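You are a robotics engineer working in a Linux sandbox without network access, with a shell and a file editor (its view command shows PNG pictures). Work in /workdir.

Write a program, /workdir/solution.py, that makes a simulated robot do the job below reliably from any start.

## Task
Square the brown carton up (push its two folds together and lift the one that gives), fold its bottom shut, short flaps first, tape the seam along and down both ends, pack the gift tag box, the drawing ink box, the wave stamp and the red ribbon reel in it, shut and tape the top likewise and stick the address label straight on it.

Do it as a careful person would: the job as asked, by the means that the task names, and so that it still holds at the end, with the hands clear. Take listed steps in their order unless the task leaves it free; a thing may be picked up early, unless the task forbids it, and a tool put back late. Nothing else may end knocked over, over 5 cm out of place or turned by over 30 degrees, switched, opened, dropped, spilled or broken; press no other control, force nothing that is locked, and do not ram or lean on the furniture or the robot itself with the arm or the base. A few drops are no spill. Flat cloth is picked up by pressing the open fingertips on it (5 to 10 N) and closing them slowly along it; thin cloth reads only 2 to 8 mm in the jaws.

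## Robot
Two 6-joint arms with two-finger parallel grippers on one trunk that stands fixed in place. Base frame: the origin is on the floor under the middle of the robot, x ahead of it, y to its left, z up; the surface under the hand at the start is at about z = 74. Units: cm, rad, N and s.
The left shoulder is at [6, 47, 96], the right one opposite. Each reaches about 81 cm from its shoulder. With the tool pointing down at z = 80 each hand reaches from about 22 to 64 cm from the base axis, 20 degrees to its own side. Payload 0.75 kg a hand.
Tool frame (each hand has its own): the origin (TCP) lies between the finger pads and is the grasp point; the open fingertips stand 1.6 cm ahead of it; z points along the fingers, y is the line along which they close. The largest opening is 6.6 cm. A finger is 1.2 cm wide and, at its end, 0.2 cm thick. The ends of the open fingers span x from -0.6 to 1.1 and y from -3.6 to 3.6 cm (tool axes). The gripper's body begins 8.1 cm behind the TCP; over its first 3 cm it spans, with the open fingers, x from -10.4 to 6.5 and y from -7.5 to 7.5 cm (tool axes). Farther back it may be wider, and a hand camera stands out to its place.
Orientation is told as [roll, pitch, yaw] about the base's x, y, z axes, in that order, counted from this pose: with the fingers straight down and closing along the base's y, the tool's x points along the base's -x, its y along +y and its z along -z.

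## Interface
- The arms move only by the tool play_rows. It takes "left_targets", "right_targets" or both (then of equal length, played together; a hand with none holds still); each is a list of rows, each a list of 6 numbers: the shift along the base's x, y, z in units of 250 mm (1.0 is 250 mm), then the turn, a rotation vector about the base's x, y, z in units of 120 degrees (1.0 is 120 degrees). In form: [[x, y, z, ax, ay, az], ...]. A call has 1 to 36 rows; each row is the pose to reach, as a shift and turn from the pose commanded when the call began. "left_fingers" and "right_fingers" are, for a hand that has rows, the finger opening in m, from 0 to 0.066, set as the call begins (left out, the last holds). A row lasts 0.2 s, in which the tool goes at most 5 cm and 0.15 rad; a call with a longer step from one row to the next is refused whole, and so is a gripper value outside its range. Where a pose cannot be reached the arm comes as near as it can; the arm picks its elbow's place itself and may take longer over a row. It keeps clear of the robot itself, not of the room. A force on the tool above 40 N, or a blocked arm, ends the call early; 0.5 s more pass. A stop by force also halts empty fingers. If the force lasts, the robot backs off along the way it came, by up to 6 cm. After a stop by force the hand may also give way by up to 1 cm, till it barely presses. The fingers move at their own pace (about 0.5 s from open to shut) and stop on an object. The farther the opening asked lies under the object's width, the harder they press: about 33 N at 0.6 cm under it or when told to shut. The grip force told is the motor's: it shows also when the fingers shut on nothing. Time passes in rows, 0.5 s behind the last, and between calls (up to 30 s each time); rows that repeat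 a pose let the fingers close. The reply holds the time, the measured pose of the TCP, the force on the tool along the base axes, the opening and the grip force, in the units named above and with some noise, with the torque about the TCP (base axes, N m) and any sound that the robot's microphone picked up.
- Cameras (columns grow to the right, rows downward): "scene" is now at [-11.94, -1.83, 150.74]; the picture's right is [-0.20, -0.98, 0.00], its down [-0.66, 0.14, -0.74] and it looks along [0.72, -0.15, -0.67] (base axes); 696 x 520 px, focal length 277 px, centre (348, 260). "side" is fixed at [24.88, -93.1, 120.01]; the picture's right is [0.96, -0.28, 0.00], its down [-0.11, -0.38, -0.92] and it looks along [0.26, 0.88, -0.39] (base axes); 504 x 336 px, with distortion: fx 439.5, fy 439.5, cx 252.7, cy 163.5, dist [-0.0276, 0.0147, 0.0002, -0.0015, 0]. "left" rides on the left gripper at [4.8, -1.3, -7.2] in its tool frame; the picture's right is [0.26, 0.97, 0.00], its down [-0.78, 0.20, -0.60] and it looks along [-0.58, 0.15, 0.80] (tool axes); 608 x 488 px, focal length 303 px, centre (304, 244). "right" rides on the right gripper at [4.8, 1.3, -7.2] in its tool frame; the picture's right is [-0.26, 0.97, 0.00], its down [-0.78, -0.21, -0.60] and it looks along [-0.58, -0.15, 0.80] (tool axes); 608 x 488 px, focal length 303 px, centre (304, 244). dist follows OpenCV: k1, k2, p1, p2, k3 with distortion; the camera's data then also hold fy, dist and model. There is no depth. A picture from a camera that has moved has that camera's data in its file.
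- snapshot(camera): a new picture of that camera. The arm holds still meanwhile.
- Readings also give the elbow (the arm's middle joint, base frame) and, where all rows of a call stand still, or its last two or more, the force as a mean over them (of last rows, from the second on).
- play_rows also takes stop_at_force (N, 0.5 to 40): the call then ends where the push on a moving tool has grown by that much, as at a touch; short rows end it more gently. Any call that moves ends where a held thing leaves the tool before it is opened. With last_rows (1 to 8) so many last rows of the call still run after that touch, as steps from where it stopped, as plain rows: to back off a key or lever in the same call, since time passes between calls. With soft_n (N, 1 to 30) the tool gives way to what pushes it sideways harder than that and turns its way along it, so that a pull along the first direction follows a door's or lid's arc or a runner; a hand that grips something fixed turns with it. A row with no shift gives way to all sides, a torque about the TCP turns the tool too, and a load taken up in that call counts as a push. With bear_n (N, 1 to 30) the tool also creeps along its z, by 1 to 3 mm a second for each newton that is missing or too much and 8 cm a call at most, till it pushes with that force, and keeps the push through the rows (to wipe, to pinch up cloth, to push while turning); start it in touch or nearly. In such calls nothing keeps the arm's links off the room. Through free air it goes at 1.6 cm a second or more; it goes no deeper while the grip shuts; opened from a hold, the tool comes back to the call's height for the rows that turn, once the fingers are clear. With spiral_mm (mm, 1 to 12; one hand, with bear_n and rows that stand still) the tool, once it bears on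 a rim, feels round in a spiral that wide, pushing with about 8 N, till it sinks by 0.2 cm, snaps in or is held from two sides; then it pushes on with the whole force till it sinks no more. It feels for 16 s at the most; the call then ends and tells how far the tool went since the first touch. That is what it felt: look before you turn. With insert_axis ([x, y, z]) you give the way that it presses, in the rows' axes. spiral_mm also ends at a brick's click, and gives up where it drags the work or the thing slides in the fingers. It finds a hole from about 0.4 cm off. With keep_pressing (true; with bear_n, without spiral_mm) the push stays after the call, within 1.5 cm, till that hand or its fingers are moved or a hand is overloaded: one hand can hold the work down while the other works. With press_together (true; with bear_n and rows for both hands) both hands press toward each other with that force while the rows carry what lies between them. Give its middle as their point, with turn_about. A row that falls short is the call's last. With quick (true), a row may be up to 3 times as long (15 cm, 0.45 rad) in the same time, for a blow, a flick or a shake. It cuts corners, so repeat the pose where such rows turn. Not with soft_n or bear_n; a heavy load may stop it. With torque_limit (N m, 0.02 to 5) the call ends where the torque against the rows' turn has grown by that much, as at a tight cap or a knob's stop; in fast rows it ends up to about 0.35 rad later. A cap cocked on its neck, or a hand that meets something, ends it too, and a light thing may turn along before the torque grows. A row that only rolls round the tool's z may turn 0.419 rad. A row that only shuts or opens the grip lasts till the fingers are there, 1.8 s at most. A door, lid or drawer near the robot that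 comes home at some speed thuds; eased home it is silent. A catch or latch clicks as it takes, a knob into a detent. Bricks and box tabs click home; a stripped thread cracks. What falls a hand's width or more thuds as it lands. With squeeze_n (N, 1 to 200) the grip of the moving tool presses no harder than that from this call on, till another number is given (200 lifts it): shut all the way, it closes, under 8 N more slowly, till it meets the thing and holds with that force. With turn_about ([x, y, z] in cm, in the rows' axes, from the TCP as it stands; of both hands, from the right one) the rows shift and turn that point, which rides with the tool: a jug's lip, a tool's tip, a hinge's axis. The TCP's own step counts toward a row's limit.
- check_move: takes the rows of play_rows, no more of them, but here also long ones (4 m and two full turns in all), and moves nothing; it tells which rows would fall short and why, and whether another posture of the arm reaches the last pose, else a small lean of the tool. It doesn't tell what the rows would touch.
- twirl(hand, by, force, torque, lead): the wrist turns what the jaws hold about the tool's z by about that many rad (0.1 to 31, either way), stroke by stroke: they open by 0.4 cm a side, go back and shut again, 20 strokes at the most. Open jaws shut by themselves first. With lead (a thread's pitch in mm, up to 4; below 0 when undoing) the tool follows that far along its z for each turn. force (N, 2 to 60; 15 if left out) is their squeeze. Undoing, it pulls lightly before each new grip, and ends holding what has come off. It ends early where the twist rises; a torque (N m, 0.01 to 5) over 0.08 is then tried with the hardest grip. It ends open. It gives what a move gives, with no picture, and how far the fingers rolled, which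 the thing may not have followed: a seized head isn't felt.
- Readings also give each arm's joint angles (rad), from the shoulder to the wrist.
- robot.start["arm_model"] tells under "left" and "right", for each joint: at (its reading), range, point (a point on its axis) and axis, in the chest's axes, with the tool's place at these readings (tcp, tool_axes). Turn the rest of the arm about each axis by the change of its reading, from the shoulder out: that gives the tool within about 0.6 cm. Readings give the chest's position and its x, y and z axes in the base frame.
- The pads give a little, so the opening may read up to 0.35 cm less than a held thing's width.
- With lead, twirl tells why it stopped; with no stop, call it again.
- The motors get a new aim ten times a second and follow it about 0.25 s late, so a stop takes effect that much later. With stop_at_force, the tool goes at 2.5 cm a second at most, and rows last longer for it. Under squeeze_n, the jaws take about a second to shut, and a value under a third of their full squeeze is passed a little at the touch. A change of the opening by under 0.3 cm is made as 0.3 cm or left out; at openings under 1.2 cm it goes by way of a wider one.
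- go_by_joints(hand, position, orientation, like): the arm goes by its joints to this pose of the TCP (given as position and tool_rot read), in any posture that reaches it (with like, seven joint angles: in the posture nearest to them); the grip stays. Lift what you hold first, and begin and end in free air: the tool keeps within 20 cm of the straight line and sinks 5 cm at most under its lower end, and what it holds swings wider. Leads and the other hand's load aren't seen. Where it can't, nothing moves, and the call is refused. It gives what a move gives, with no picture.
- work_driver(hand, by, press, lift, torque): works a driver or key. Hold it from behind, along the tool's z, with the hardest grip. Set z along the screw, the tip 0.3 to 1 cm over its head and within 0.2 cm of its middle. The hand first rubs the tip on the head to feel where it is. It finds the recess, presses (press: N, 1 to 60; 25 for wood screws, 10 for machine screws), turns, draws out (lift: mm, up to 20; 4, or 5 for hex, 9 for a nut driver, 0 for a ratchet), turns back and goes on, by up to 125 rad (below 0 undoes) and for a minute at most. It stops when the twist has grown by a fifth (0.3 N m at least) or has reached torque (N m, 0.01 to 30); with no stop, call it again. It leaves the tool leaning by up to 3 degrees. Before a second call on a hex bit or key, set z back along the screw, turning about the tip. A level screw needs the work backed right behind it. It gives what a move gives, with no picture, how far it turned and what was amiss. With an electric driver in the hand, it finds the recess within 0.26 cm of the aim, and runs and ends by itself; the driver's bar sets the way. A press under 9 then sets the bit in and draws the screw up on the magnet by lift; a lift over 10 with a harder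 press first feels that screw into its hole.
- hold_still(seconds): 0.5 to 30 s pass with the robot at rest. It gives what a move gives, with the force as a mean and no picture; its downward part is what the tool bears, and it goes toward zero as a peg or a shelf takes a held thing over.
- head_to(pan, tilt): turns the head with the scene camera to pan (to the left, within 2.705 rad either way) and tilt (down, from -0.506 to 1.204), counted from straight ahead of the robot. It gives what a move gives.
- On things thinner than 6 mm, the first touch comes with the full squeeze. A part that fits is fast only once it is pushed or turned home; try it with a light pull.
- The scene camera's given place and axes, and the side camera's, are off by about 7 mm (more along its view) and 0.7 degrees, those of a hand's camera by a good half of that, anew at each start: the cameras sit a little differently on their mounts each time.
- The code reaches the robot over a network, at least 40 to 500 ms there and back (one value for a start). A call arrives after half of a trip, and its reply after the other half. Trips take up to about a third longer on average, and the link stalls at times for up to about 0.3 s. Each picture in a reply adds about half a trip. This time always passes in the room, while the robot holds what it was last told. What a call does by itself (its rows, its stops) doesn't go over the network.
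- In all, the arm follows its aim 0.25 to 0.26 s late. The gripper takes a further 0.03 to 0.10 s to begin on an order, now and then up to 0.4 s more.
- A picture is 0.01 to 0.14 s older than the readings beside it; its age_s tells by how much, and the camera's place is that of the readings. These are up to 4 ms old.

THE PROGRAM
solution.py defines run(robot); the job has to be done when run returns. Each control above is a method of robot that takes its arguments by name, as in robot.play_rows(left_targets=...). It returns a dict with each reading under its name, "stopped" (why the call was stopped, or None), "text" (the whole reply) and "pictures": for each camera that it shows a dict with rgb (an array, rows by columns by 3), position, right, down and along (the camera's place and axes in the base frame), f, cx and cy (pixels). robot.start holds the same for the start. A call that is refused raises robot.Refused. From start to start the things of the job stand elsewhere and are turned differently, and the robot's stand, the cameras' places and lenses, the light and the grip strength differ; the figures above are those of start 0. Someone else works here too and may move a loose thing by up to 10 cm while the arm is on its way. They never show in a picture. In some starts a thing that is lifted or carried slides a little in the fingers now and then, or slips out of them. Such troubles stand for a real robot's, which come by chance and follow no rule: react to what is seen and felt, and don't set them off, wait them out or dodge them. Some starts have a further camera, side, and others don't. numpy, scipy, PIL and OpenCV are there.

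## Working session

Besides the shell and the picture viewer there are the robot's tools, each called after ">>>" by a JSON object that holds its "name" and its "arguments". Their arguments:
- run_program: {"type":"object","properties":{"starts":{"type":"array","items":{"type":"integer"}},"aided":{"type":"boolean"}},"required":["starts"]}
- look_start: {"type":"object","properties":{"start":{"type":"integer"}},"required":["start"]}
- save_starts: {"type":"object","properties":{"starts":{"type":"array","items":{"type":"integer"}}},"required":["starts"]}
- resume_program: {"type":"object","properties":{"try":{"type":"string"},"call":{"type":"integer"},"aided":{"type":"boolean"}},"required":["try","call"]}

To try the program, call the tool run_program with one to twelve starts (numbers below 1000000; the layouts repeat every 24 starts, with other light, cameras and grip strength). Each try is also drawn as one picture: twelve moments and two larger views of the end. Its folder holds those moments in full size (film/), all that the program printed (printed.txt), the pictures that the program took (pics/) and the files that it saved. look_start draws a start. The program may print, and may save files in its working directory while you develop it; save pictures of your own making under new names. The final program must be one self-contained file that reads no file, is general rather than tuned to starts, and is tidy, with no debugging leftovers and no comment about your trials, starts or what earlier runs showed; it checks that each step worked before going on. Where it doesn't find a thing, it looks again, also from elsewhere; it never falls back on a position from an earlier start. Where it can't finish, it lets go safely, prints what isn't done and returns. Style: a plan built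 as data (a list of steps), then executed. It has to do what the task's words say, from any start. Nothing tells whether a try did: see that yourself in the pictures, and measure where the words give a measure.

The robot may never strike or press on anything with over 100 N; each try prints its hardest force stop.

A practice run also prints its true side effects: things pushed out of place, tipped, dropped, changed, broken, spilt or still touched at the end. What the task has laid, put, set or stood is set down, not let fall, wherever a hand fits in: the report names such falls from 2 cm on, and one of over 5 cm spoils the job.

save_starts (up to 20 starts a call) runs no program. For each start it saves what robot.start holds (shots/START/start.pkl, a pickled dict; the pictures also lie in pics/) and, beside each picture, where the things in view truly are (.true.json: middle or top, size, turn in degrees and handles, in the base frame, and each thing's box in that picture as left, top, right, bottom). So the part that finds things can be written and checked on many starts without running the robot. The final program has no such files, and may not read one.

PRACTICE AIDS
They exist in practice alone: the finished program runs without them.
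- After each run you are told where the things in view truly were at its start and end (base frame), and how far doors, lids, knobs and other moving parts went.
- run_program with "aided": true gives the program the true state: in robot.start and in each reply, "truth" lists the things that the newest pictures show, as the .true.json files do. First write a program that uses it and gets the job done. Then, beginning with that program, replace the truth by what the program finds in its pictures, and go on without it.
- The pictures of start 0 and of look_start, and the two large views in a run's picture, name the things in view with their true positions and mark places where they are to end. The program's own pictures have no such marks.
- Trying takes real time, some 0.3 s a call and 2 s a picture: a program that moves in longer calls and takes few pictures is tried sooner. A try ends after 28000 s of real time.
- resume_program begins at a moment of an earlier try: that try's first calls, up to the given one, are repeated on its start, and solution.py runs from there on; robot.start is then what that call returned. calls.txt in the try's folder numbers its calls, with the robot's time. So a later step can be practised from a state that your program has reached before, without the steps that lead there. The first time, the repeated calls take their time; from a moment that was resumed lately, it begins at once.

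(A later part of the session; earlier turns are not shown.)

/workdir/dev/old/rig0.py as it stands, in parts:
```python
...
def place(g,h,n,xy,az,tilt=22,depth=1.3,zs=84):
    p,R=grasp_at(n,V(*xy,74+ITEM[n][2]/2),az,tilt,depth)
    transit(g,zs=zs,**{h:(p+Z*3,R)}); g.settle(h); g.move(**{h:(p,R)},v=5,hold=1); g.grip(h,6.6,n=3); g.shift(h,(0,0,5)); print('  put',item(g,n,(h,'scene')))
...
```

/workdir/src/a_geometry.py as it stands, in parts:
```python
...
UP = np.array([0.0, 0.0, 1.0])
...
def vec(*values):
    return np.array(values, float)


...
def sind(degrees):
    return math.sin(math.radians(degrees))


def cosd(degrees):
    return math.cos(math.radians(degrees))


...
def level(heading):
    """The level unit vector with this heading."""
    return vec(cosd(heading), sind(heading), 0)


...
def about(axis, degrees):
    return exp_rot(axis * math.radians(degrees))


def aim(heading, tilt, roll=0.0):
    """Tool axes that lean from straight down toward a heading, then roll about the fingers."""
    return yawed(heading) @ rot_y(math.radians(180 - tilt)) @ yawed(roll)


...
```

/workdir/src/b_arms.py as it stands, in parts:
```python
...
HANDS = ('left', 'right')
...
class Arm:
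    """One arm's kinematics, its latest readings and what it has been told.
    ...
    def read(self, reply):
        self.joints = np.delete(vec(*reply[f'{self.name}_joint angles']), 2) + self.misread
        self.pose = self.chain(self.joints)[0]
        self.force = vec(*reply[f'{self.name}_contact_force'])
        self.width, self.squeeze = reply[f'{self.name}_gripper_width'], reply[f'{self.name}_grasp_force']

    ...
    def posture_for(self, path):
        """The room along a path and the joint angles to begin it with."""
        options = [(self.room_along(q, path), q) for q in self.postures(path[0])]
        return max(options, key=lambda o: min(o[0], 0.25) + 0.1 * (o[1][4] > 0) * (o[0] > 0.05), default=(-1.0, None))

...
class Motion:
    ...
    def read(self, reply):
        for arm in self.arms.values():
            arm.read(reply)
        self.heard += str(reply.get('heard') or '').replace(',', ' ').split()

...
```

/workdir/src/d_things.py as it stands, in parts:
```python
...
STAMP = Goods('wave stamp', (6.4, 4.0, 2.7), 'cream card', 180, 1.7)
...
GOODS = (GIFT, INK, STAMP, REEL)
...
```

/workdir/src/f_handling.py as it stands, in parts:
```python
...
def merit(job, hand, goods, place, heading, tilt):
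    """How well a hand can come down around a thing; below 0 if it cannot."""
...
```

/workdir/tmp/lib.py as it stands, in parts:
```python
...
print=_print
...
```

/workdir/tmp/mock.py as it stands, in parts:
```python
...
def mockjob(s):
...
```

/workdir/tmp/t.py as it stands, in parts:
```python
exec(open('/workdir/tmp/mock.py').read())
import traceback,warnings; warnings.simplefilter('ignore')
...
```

View /workdir/tmp/m.png

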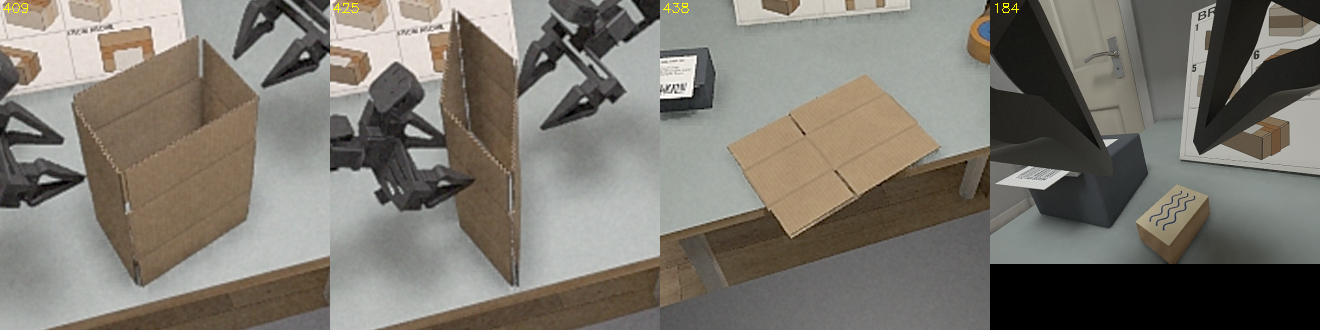

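```bash
cd /workdir; cat > tmp/t12.py <<'E'
exec(open('/workdir/tmp/mock.py').read())
arm=Arm('right')
print('stand-up pinch')
for cx,cy,hd in ((43,-18,20),(40,-12,18),(45,-20,12),(42,-15,26)):
  o=[]
  for slant in (0,20,35,45,55,65):
    best=[]
    for roll in (90,-90):
      along,left=level(hd),level(hd+90); way=[]
      for turn,back in [(0,5)]+[(t,0) for t in range(0,91,15)]:
        K=about(left,turn); low=12.1*sind(turn)+7.35*cosd(turn); mid=vec(cx,cy,74+low+2*(turn>0))+(vec(44,-14,0)-vec(cx,cy,0))*turn/90
        ax=aim(hd+slant,90,roll); way.append((mid+K@(-along*(10.5+back)+UP*7.2),K@ax))
      r,q=arm.posture_for(way); best.append(round(r,2))
    o.append((slant,*best))
  print((cx,cy,hd),str(o).replace('np.float64',''))
print('stamp')
for s in range(24):
    job,m=mockjob(s); place=job.places[STAMP]; job.gun=None; job.tube=None
    for g in GOODS:
        if g is not STAMP: job.places[g]=None
    o=[]
    for hand in HANDS:
        ok=[(abs(mis),tilt) for base in (0,180) for mis in range(-50,51,5) for tilt in (20,30,42,47) if merit(job,hand,STAMP,place,place[2]+base+mis,tilt)>0.3]
        o.append(min(ok) if ok else None)
    if not any(x and x[0]==0 for x in o): print(s,place[:3],o,'label',job.label[:3])
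E
python3 tmp/t12.py
```

```text
stand-up pinch
(43, -18, 20) [(0, -1.0, -1.0), (20, -0.04, -0.04), (35, 0.19, -0.02), (45, 0.28, 0.11), (55, 0.36, 0.21), (65, 0.42, 0.26)]
(40, -12, 18) [(0, -1.0, -1.0), (20, -1.0, -1.0), (35, -1.0, 0.09), (45, 0.13, 0.09), (55, 0.4, 0.16), (65, 0.47, 0.24)]
(45, -20, 12) [(0, -1.0, -1.0), (20, -1.0, -1.0), (35, 0.0, -0.01), (45, 0.32, 0.06), (55, 0.39, 0.17), (65, 0.48, 0.25)]
(42, -15, 26) [(0, -1.0, -1.0), (20, -1.0, -1.0), (35, 0.04, 0.04), (45, 0.13, 0.13), (55, 0.2, 0.2), (65, 0.26, 0.24)]
stamp
1 [ 62.5  -5.3 -18. ] [None, (30, 47)] label [62.4  7.8  5. ]
9 [50.5  2.  99. ] [(20, 30), (5, 42)] label [60.5  9.   0. ]
10 [  52.2    9.1 -107. ] [(30, 47), None] label [ 62.5  11.3 -18. ]
12 [ 51.7   4.8 -90. ] [(45, 30), (25, 42)] label [60.3 10.1  6. ]
19 [56.  10.3 41. ] [(15, 30), None] label [66.8 16.  13. ]
23 [  55.1    1.5 -175. ] [(5, 42), (5, 47)] label [65.5  9.   0. ]
```

```bash
cd /workdir; ls; wc -l src/*.py; cat b.sh; ls runs 2>/dev/null | tail -5; ls tmp | head -80
```

```text
b.sh
dev
pics
runs
shots
solution.py
src
start0
tmp
   127 src/a_geometry.py
   337 src/b_arms.py
   288 src/c_vision.py
    95 src/d_things.py
   186 src/e_job.py
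   312 src/f_handling.py
   408 src/g_carton.py
   411 src/h_tape.py
   100 src/z_plan.py
  2264 total
#!/bin/bash
# b.sh            final build;   b.sh 'python config'   dev build
cd /workdir
cat src/*.py > solution.py
if [ $# -gt 0 ]; then cat dev/harness.py >> solution.py; for a in "$@"; do if [ -f "$a" ]; then cat "$a" >> solution.py; else echo "$a" >> solution.py; fi; done; fi
python3 -c "exec(compile(open('/workdir/solution.py').read(),'solution.py','exec'))" && wc -l solution.py
081_start16
081_start19
081_start2
081_start5
081_start8
a.py
a1.py
a2.py
a3.py
cal1.py
cal2.py
cal3.py
cal4.py
cal5.py
cal_0.pkl
cal_16.pkl
cal_19.pkl
cal_2.pkl
cal_5.pkl
cal_8.pkl
camfit.py
e.py
fv.py
g1.py
g2.py
g3.py
l.sh
lay.py
lib.py
m.png
m2.png
mock.py
mont.py
ortho.py
ref_0_left.npy
ref_0_right.npy
ref_16_left.npy
ref_16_right.npy
ref_19_left.npy
ref_19_right.npy
ref_2_left.npy
ref_2_right.npy
ref_5_left.npy
ref_5_right.npy
ref_8_left.npy
ref_8_right.npy
s.py
sub.py
summ.py
t.py
t1.py
t10.py
t11.py
t12.py
t2.py
t3.py
t4.py
t5.py
t6.py
t7.py
t8.py
t9.py
up.py
v.py
x.py
```

```bash
cd /workdir; cat src/a_geometry.py src/b_arms.py
```

```text
"""Square up, fold, tape, pack, shut and label a carton with two arms.

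Lengths are in cm and forces in N.  Headings, tilts and flap angles are in degrees, joint angles in rad.
"""
import itertools
import math
import re
from dataclasses import dataclass, field

import cv2
import numpy as np
from scipy.optimize import least_squares
from scipy.spatial.transform import Rotation

# ---------------------------------------------------------------- geometry

UP = np.array([0.0, 0.0, 1.0])
NONE = np.zeros(3)
TABLE = 74.0
TOOL_DOWN = np.diag([-1.0, 1.0, -1.0])
TIP = 1.6


class Trouble(Exception):
    """A step did not go as planned."""


def vec(*values):
    return np.array(values, float)


def norm(v):
    return float(np.linalg.norm(v))


def unit(v):
    return v / norm(v)


def sind(degrees):
    return math.sin(math.radians(degrees))


def cosd(degrees):
    return math.cos(math.radians(degrees))


def wrap(degrees, period=360):
    return (degrees + period / 2) % period - period / 2


def level(heading):
    """The level unit vector with this heading."""
    return vec(cosd(heading), sind(heading), 0)


def heading_of(v):
    return math.degrees(math.atan2(v[1], v[0]))


def at_height(point, z):
    return vec(point[0], point[1], z)


def rot_y(a):
    c, s = math.cos(a), math.sin(a)
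    return np.array([[c, 0, s], [0, 1.0, 0], [-s, 0, c]])


def rot_z(a):
    c, s = math.cos(a), math.sin(a)
    return np.array([[c, -s, 0], [s, c, 0], [0, 0, 1.0]])


def yawed(degrees):
    return rot_z(math.radians(degrees))


def exp_rot(v):
    return cv2.Rodrigues(np.asarray(v, float))[0]


def log_rot(matrix):
    return Rotation.from_matrix(matrix).as_rotvec()


def roll_pitch_yaw(matrix):
    yaw = math.atan2(matrix[1, 0], matrix[0, 0])
    rest = rot_z(-yaw) @ matrix
    return [math.atan2(-rest[1, 2], rest[1, 1]), math.atan2(-rest[2, 0], rest[0, 0]), yaw]


def about(axis, degrees):
    return exp_rot(axis * math.radians(degrees))


def aim(heading, tilt, roll=0.0):
    """Tool axes that lean from straight down toward a heading, then roll about the fingers."""
    return yawed(heading) @ rot_y(math.radians(180 - tilt)) @ yawed(roll)


def tip_at(point, axes):
    """The tool pose that puts the fingertips at a point."""
    return point - axes[:, 2] * TIP, axes


def shifted(pose, shift):
    return pose[0] + shift, pose[1]


def gap(a, b):
    """The distance and the angle between two poses."""
    return norm(a[0] - b[0]), math.acos(np.clip((np.sum(a[1] * b[1]) - 1) / 2, -1, 1))


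def between(a, b, count):
    """Evenly spaced poses after a, up to b."""
    turn = log_rot(b[1] @ a[1].T)
    return [(a[0] + (b[0] - a[0]) * i / count, exp_rot(turn * i / count) @ a[1]) for i in range(1, count + 1)]


def cuboid(xs, ys, zs):
    return np.array([[x, y, z] for x in xs for y in ys for z in zs], float)


def drum(x, y, radius, zs, sides=20):
    return np.array([[x + radius * cosd(a), y + radius * sind(a), z] for a in np.arange(sides) * 360 / sides for z in zs])


# ---------------------------------------------------------------- the arms

HANDS = ('left', 'right')
OTHER = {'left': 'right', 'right': 'left'}
UPPER_ARM, FOREARM, WRIST, ELBOW_BEND = 30.594, 30.0, 20.0, 0.1974
LOW_STOPS = vec(-3.054, -1.815, 0.62, -3.054, -1.832, -3.054)
HIGH_STOPS = vec(3.054, 1.2217, 3.106, 3.054, 2.199, 3.054)
TRAILING = vec(1.5, 10, 7, 3, 3, 4) / 1000
STIFFNESS = vec(86, 270, 225, 35, 75, 20) * 100
WIDEST = 6.6
HAND_HULL = np.vstack([cuboid((0,), (-3.6, 3.6), (TIP,)), cuboid((-2.2, 2.2), (-8, 8), (-6.5, -9.5)),
                       cuboid((6.5,), (-3, 3), (-7, -9)), cuboid((-10.4,), (-2.5, 2.5), (-10, -13.5)),
                       cuboid((-3, 3), (-3, 3), (-WRIST,))])


class Slipped(Trouble):
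    """What the fingers held has left them."""


def joint_room(joints):
    return float(min((joints - LOW_STOPS).min(), (HIGH_STOPS - joints).min()))


class Arm:
    """One arm's kinematics, its latest readings and what it has been told.

    A pose is (TCP, tool axes).  misread: what has to be added to the joints' readings; offset: how far the hand has been
    seen off besides; load: the corners of what is held; bearing: where pushes act; the last two in the tool's axes.
    """

    def __init__(self, name):
        self.name, self.sense = name, -1.0 if name == 'left' else 1.0
        self.shoulder = vec(6, -47 * self.sense, 96)
        self.pose = self.goal = self.sent = self.joints = self.aimed = self.force = self.width = self.squeeze = None
        self.trim = self.push = self.offset = self.bearing = NONE
        self.lag = self.misread = np.zeros(6)
        self.load = None

    def read(self, reply):
        self.joints = np.delete(vec(*reply[f'{self.name}_joint angles']), 2) + self.misread
        self.pose = self.chain(self.joints)[0]
        self.force = vec(*reply[f'{self.name}_contact_force'])
        self.width, self.squeeze = reply[f'{self.name}_gripper_width'], reply[f'{self.name}_grasp_force']

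    def as_read(self, joints):
        """The pose that the robot takes these true joint angles for."""
        return self.chain(joints - self.misread)[0]

    def rest(self):
        """Take the measured pose for the commanded one."""
        self.goal, self.sent, self.aimed = self.pose, self.as_read(self.joints), self.joints
        self.trim = self.push = NONE

    def seen_off(self, by):
        """The hand has been seen so far from where it was thought to be; this holds till it travels elsewhere."""
        self.offset, self.shoulder = self.offset + by, self.shoulder + by
        self.pose, self.goal, self.sent = (shifted(pose, by) for pose in (self.pose, self.goal, self.sent))

    def chain(self, joints):
        """The pose, the elbow, the wrist and the axes of the six joints."""
        waist = rot_z(self.sense * joints[0])
        elbow = self.shoulder + waist @ rot_y(joints[1] + ELBOW_BEND)[:, 2] * UPPER_ARM
        forearm = waist @ rot_y(joints[1] + joints[2])
        wrist = elbow + forearm[:, 2] * FOREARM
        rolled = forearm @ rot_z(self.sense * joints[3])
        axes = rolled @ rot_y(joints[4]) @ rot_z(self.sense * joints[5])
        pins = [self.sense * UP, waist[:, 1], waist[:, 1], self.sense * forearm[:, 2], rolled[:, 1], self.sense * axes[:, 2]]
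        return (wrist + axes[:, 2] * WRIST, axes), elbow, wrist, np.array(pins)

    def postures(self, pose):
        """Both sets of joint angles that give a pose, whatever the joints' stops."""
        x, y, z = pose[0] - pose[1][:, 2] * WRIST - self.shoulder
        span = math.sqrt(x * x + y * y + z * z)
        if not 5 < span < UPPER_ARM + FOREARM - 0.01:
            return []
        waist, slope = math.atan2(y, x), math.atan2(math.hypot(x, y), z)
        upper = slope - math.acos((UPPER_ARM ** 2 + span ** 2 - FOREARM ** 2) / (2 * UPPER_ARM * span)) - ELBOW_BEND
        fore = slope + math.acos((FOREARM ** 2 + span ** 2 - UPPER_ARM ** 2) / (2 * FOREARM * span))
        m = (rot_z(waist) @ rot_y(fore)).T @ pose[1]
        bend = math.acos(min(1.0, max(-1.0, m[2, 2])))
        return [vec(self.sense * waist, upper, fore - upper, self.sense * math.atan2(k * m[1, 2], k * m[0, 2]),
                    k * bend, self.sense * math.atan2(k * m[2, 1], -k * m[2, 0])) for k in (1, -1)]

    def nearest(self, pose, joints):
        return min(self.postures(pose), key=lambda q: abs(q - joints)[3:5].sum(), default=None)

    def room_along(self, joints, path):
        """The least distance from the joints' stops and from a straight wrist along a path; below 0 if it is not possible."""
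        room, last = joint_room(joints), path[0]
        for pose in path[1:]:
            distance, angle = gap(last, pose)
            for part in between(last, pose, math.ceil(max(distance / 4, angle / 0.15, 1))):
                following = self.nearest(part, joints)
                if following is None or abs(following - joints).max() > 0.9:
                    return -1.0
                joints, room = following, min(room, joint_room(following), abs(following[4]) - 0.1)
            last = pose
        return room

    def posture_for(self, path):
        """The room along a path and the joint angles to begin it with."""
        options = [(self.room_along(q, path), q) for q in self.postures(path[0])]
        return max(options, key=lambda o: min(o[0], 0.25) + 0.1 * (o[1][4] > 0) * (o[0] > 0.05), default=(-1.0, None))

    def commands(self, path, push):
        """What to command so that the soft joints follow a path and press with a force: (pose, joints' state) a row."""
        lag, last, rows = self.lag, self.aimed, []
        for i, pose in enumerate(path):
            joints = self.nearest(shifted(pose, self.trim), last)
            if joints is None or joint_room(joints) < min(-0.1, joint_room(last) - 1e-6) or abs(joints - last).max() > 0.7:
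                raise Trouble(f'the {self.name} arm cannot follow its path at {np.round(pose[0])}')
            lag, last = np.clip(lag + (joints - last) / 0.012, -1, 1), joints
            (tcp, axes), elbow, wrist, pins = self.chain(joints)
            levers = np.cross(pins, tcp - np.array([self.shoulder, self.shoulder, elbow, wrist, wrist, wrist]))
            yielding = (levers + np.cross(pins, axes @ self.bearing)) / STIFFNESS[:, None]
            upper, fore, hand = np.diff([self.shoulder, elbow, wrist, tcp], axis=0) @ np.cross(pins[1], UP) / (30, 30, 20)
            sag = vec(0, 12 * upper + 11 * fore + 3 * hand, 6 * fore + 3 * hand, -0.55 * levers[3, 2], -0.25 * levers[4, 2], 0) / 1000
            force = self.push + (push - self.push) * min(1, (i + 1) / min(len(path), 4))
            rows.append((self.as_read(joints + TRAILING * lag - sag + yielding @ force), (lag, joints)))
        return rows

    def lowest(self, pose=None):
        """The height of the lowest point of hand and load."""
        tcp, axes = pose or self.pose
        return tcp[2] + (np.vstack([HAND_HULL, HAND_HULL if self.load is None else self.load]) @ axes[2]).min()

    def raised(self, pose, floor):
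        """The pose lifted till hand and load clear a height, and drawn in if the arm is too short for that."""
        tcp = pose[0] + UP * max(0.0, floor - self.lowest(pose))
        out = tcp - pose[1][:, 2] * WRIST - self.shoulder
        if tcp[2] > pose[0][2] and norm(out) > 58:
            tcp = tcp - unit(at_height(out, 0)) * (norm(out[:2]) - math.sqrt(58 ** 2 - out[2] ** 2))
        return tcp, pose[1]

    def sweep(self, first, last, floor):
        """A path that is straight in the joints but keeps above a height."""
        for count in range(2, 120):
            path = [self.chain(first + (last - first) * i / count)[0] for i in range(count + 1)]
            steps = np.array([gap(a, b) for a, b in zip(path, path[1:])]).max(0)
            if steps[0] < 4.4 and steps[1] < 0.135 and abs(last - first).max() / count < 0.2:
                break
        return [self.raised(pose, floor) for pose in path[1:]]


class Motion:
    """Moves the two arms along paths."""

    def __init__(self, robot):
        self.robot = robot
        self.left, self.right = Arm('left'), Arm('right')
        self.arms = {'left': self.left, 'right': self.right}
        self.heard = []
        self.read(robot.start)
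        for arm in self.arms.values():
            arm.rest()

    def read(self, reply):
        for arm in self.arms.values():
            arm.read(reply)
        self.heard += str(reply.get('heard') or '').replace(',', ' ').split()

    def play(self, paths, fingers=None, push=None, **options):
        """Play one path for each named hand, a pose a row."""
        count = max(map(len, paths.values()))
        paths = {hand: path + path[-1:] * (count - len(path)) for hand, path in paths.items()}
        push = {hand: (push or {}).get(hand, self.arms[hand].push) for hand in paths}
        options.update({f'{hand}_fingers': min(width, WIDEST) / 100 for hand, width in (fingers or {}).items()})
        for _ in range(8):
            paths = self._play_till_stop(paths, push, options)
            if not paths:
                return
        raise Trouble('the arm stops again and again')

    def _play_till_stop(self, paths, push, options):
        """Returns what is left of the paths after a harmless stop."""
        arms = [self.arms[hand] for hand in paths]
        rows, last = [], [arm.sent for arm in arms]
        for i, row in enumerate(zip(*(arm.commands(paths[arm.name], push[arm.name]) for arm in arms))):
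            steps = np.array([gap(a, b[0]) for a, b in zip(last, row)]).max(0)
            parts = math.ceil(max(steps[0] / 4.9, steps[1] / 0.147, 1))
            rows += [(i, poses, [state for _, state in row]) for poses in zip(*(between(a, b[0], parts) for a, b in zip(last, row)))]
            last = rows[-1][1]
        for first in range(0, len(rows), 36):
            chunk = rows[first:first + 36]
            targets = {f'{arm.name}_targets': [[*((poses[k][0] - arm.sent[0]) / 25).tolist(),
                                                *(log_rot(poses[k][1] @ arm.sent[1].T) * 1.5 / math.pi).tolist()]
                                               for _, poses, _ in chunk] for k, arm in enumerate(arms)}
            reply = self.robot.play_rows(**targets, **options)
            self.read(reply)
            short = [key for key in reply if 'out of reach' in key]
            if reply['stopped'] or short:
                for arm in arms:
                    arm.rest()
                why = reply['stopped'] or short[0]
                if 'left the tool' not in why:
                    raise Trouble(why)
                if any(arm.load is not None and (len(arms) == 1 or f'{arm.name} hand' in why) for arm in arms):
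                    raise Slipped(why)
                row = int((re.findall(r'row (\d+)', why) or [1])[0])
                return {hand: path[chunk[min(row, len(chunk)) - 1][0]:] for hand, path in paths.items()}
            for arm, pose, state in zip(arms, *chunk[-1][1:]):
                arm.goal, arm.sent, arm.push = paths[arm.name][chunk[-1][0]], pose, push[arm.name]
                arm.lag, arm.aimed = state
        return None

    def move(self, ways, speed=15.0, spin=0.6, hold=0, **options):
        """Go straight through a pose or a list of poses with each named hand, both in step."""
        ways = {hand: way if isinstance(way, list) else [way] for hand, way in ways.items()}
        paths = {hand: [self.arms[hand].goal] for hand in ways}
        for k in range(max(map(len, ways.values()))):
            ends = {hand: way[min(k, len(way) - 1)] for hand, way in ways.items()}
            distance, angle = np.array([gap(paths[hand][-1], ends[hand]) for hand in ways]).max(0)
            count = math.ceil(max(distance / speed * 5, angle / spin * 5, 1) - 1e-6)
            for hand in ways:
                paths[hand] += between(paths[hand][-1], ends[hand], count)
        self.play({hand: path[1:] + path[-1:] * hold for hand, path in paths.items()}, **options)

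    def shift(self, hand, by, **options):
        self.move({hand: shifted(self.arms[hand].goal, by)}, **options)

    def stay(self, hands, rows=3, **options):
        self.play({hand: [self.arms[hand].goal] * rows for hand in hands}, **options)

    def grip(self, hand, width, rows=4, **options):
        self.stay([hand], rows, fingers={hand: width}, **options)

    def settle(self, *hands, within=0.25, free=(1, 1, 1)):
        """Trim the command till the hands read where they are meant to be, along the base axes in which they are free."""
        for _ in range(3):
            off = [arm for arm in map(self.arms.get, hands) if norm((arm.goal[0] - arm.pose[0]) * free) > within]
            if not off:
                return
            for arm in off:
                arm.trim = arm.trim + 0.8 * np.clip(arm.goal[0] - arm.pose[0], -1.5, 1.5) * free
            self.stay([arm.name for arm in off], 2)

    def descend(self, hand, pose):
        """Go down to a pose step by step; False, and up again, if something is in the way."""
        arm = self.arms[hand]
        first = arm.goal
        for count, stage in enumerate(between(first, pose, math.ceil(gap(first, pose)[0]))):
            step, before = arm.goal[0][2] - stage[0][2], arm.pose[0][2]
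            self.move({hand: stage}, speed=6)
            behind = arm.pose[0][2] - stage[0][2]
            if count == 0:
                arm.trim = arm.trim - UP * np.clip(behind - 0.15, 0, 0.6)
            elif before - arm.pose[0][2] < 0.4 * step and behind > 0.85:
                self.move({hand: first})
                return False
        return True

    def lower(self, hand, pose):
        """Go down to a pose in small steps, but no farther than the hand follows."""
        arm = self.arms[hand]
        for stage in between(arm.goal, pose, math.ceil(gap(arm.goal, pose)[0] / 0.6)):
            before = arm.pose[0][2]
            self.move({hand: stage}, speed=3, hold=1)
            if before - arm.pose[0][2] < 0.2 and arm.pose[0][2] - stage[0][2] > 0.4:
                return False
        return True

    def feel(self, poses):
        """Lower each hand from above its pose in small steps till it sinks no more; returns how far above the pose it is then."""
        depth = dict.fromkeys(poses, -0.9)
        self.move({hand: shifted(pose, UP * 0.9) for hand, pose in poses.items()}, speed=4, hold=1)
        sinking = list(poses)
        while sinking:
            before = {hand: self.arms[hand].pose[0][2] for hand in sinking}
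            for hand in sinking:
                depth[hand] += 0.45
            self.move({hand: shifted(poses[hand], -UP * depth[hand]) for hand in sinking}, speed=2.5, hold=1)
            sinking = [hand for hand in sinking if before[hand] - self.arms[hand].pose[0][2] > 0.15
                       or self.arms[hand].pose[0][2] - self.arms[hand].goal[0][2] < 0.1]
            if max(depth.values()) > 2.6:
                raise Trouble('nothing is felt under the fingers')
        log('felt', *[f'{h} {depth[h]:.1f} {self.arms[h].pose[0][2] - poses[h][0][2]:.2f}' for h in poses])
        return {hand: self.arms[hand].pose[0][2] - pose[0][2] for hand, pose in poses.items()}

    def press(self, poses, force):
        """Feel for what lies under each hand at its pose and press on it."""
        heights = self.feel(poses)
        for hand, height in heights.items():
            self.arms[hand].seen_off(-UP * height)
        self.move(poses, speed=3, hold=1, push=dict.fromkeys(poses, -UP * force))
        return heights

    def by_joints(self, arm, pose, like):
        joints = arm.nearest(pose, like)
        if joints is None:
            raise Trouble(f'the {arm.name} hand cannot reach {np.round(pose[0])}')
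        sent = arm.as_read(joints)
        reply = self.robot.go_by_joints(hand=arm.name, position=(sent[0] - arm.offset).tolist(), orientation=roll_pitch_yaw(sent[1] @ TOOL_DOWN),
                                        like=np.insert(joints - arm.misread, 2, 0).tolist())
        self.read(reply)
        arm.rest()
        if reply['stopped']:
            raise Trouble(reply['stopped'])
        arm.goal, arm.sent, arm.aimed = pose, sent, arm.nearest(pose, arm.joints)

    def take_stock(self):
        """Make sure of what both arms are told, by a small move to a stated pose."""
        for arm in self.arms.values():
            self.by_joints(arm, arm.raised(arm.pose, arm.lowest() + 1), arm.joints)

    def lift(self, hands, floor, push=None):
        """Ease off and rise till these hands clear a height."""
        arms = [self.arms[hand] for hand in hands]
        ups = {arm.name: arm.raised(arm.goal, floor) for arm in arms}
        push = {hand: (push or {}).get(hand, NONE) for hand in hands}
        if any(gap(ups[arm.name], arm.goal)[0] > 0.2 or norm(arm.push - push[arm.name]) > 0 for arm in arms):
            self.move(ups, speed=18, push=push)

    def travel(self, ways, floor, fingers=None, speed=15.0, push=None):
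        """Up, across above a height and down to the first pose of each way, in a posture that can go on along that way."""
        ways = {hand: way if isinstance(way, list) else [way] for hand, way in ways.items()}
        self.lift(list(ways), floor, push)
        paths = {}
        for hand, way in ways.items():
            arm = self.arms[hand]
            arm.seen_off(-arm.offset)
            arm.trim, above = NONE, arm.raised(way[0], floor)
            room, joints = arm.posture_for([above] + way)
            if room < -0.05:
                raise Trouble(f'the {hand} hand cannot reach {np.round(way[0][0])}')
            present = arm.nearest(arm.goal, arm.joints)
            if present[4] * joints[4] < 0 or min(abs(present[4]), abs(joints[4])) < 0.12:
                self.lift([hand], floor + 7, push)
                above = arm.raised(above, floor + 7)
                self.by_joints(arm, above, joints)
                paths[hand] = [above]
            else:
                paths[hand] = arm.sweep(present, joints, floor)
        self.play(paths, fingers, push)
        if any(gap(self.arms[hand].goal, way[0])[0] > 0.05 for hand, way in ways.items()):
            self.move({hand: way[0] for hand, way in ways.items()}, speed)
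```

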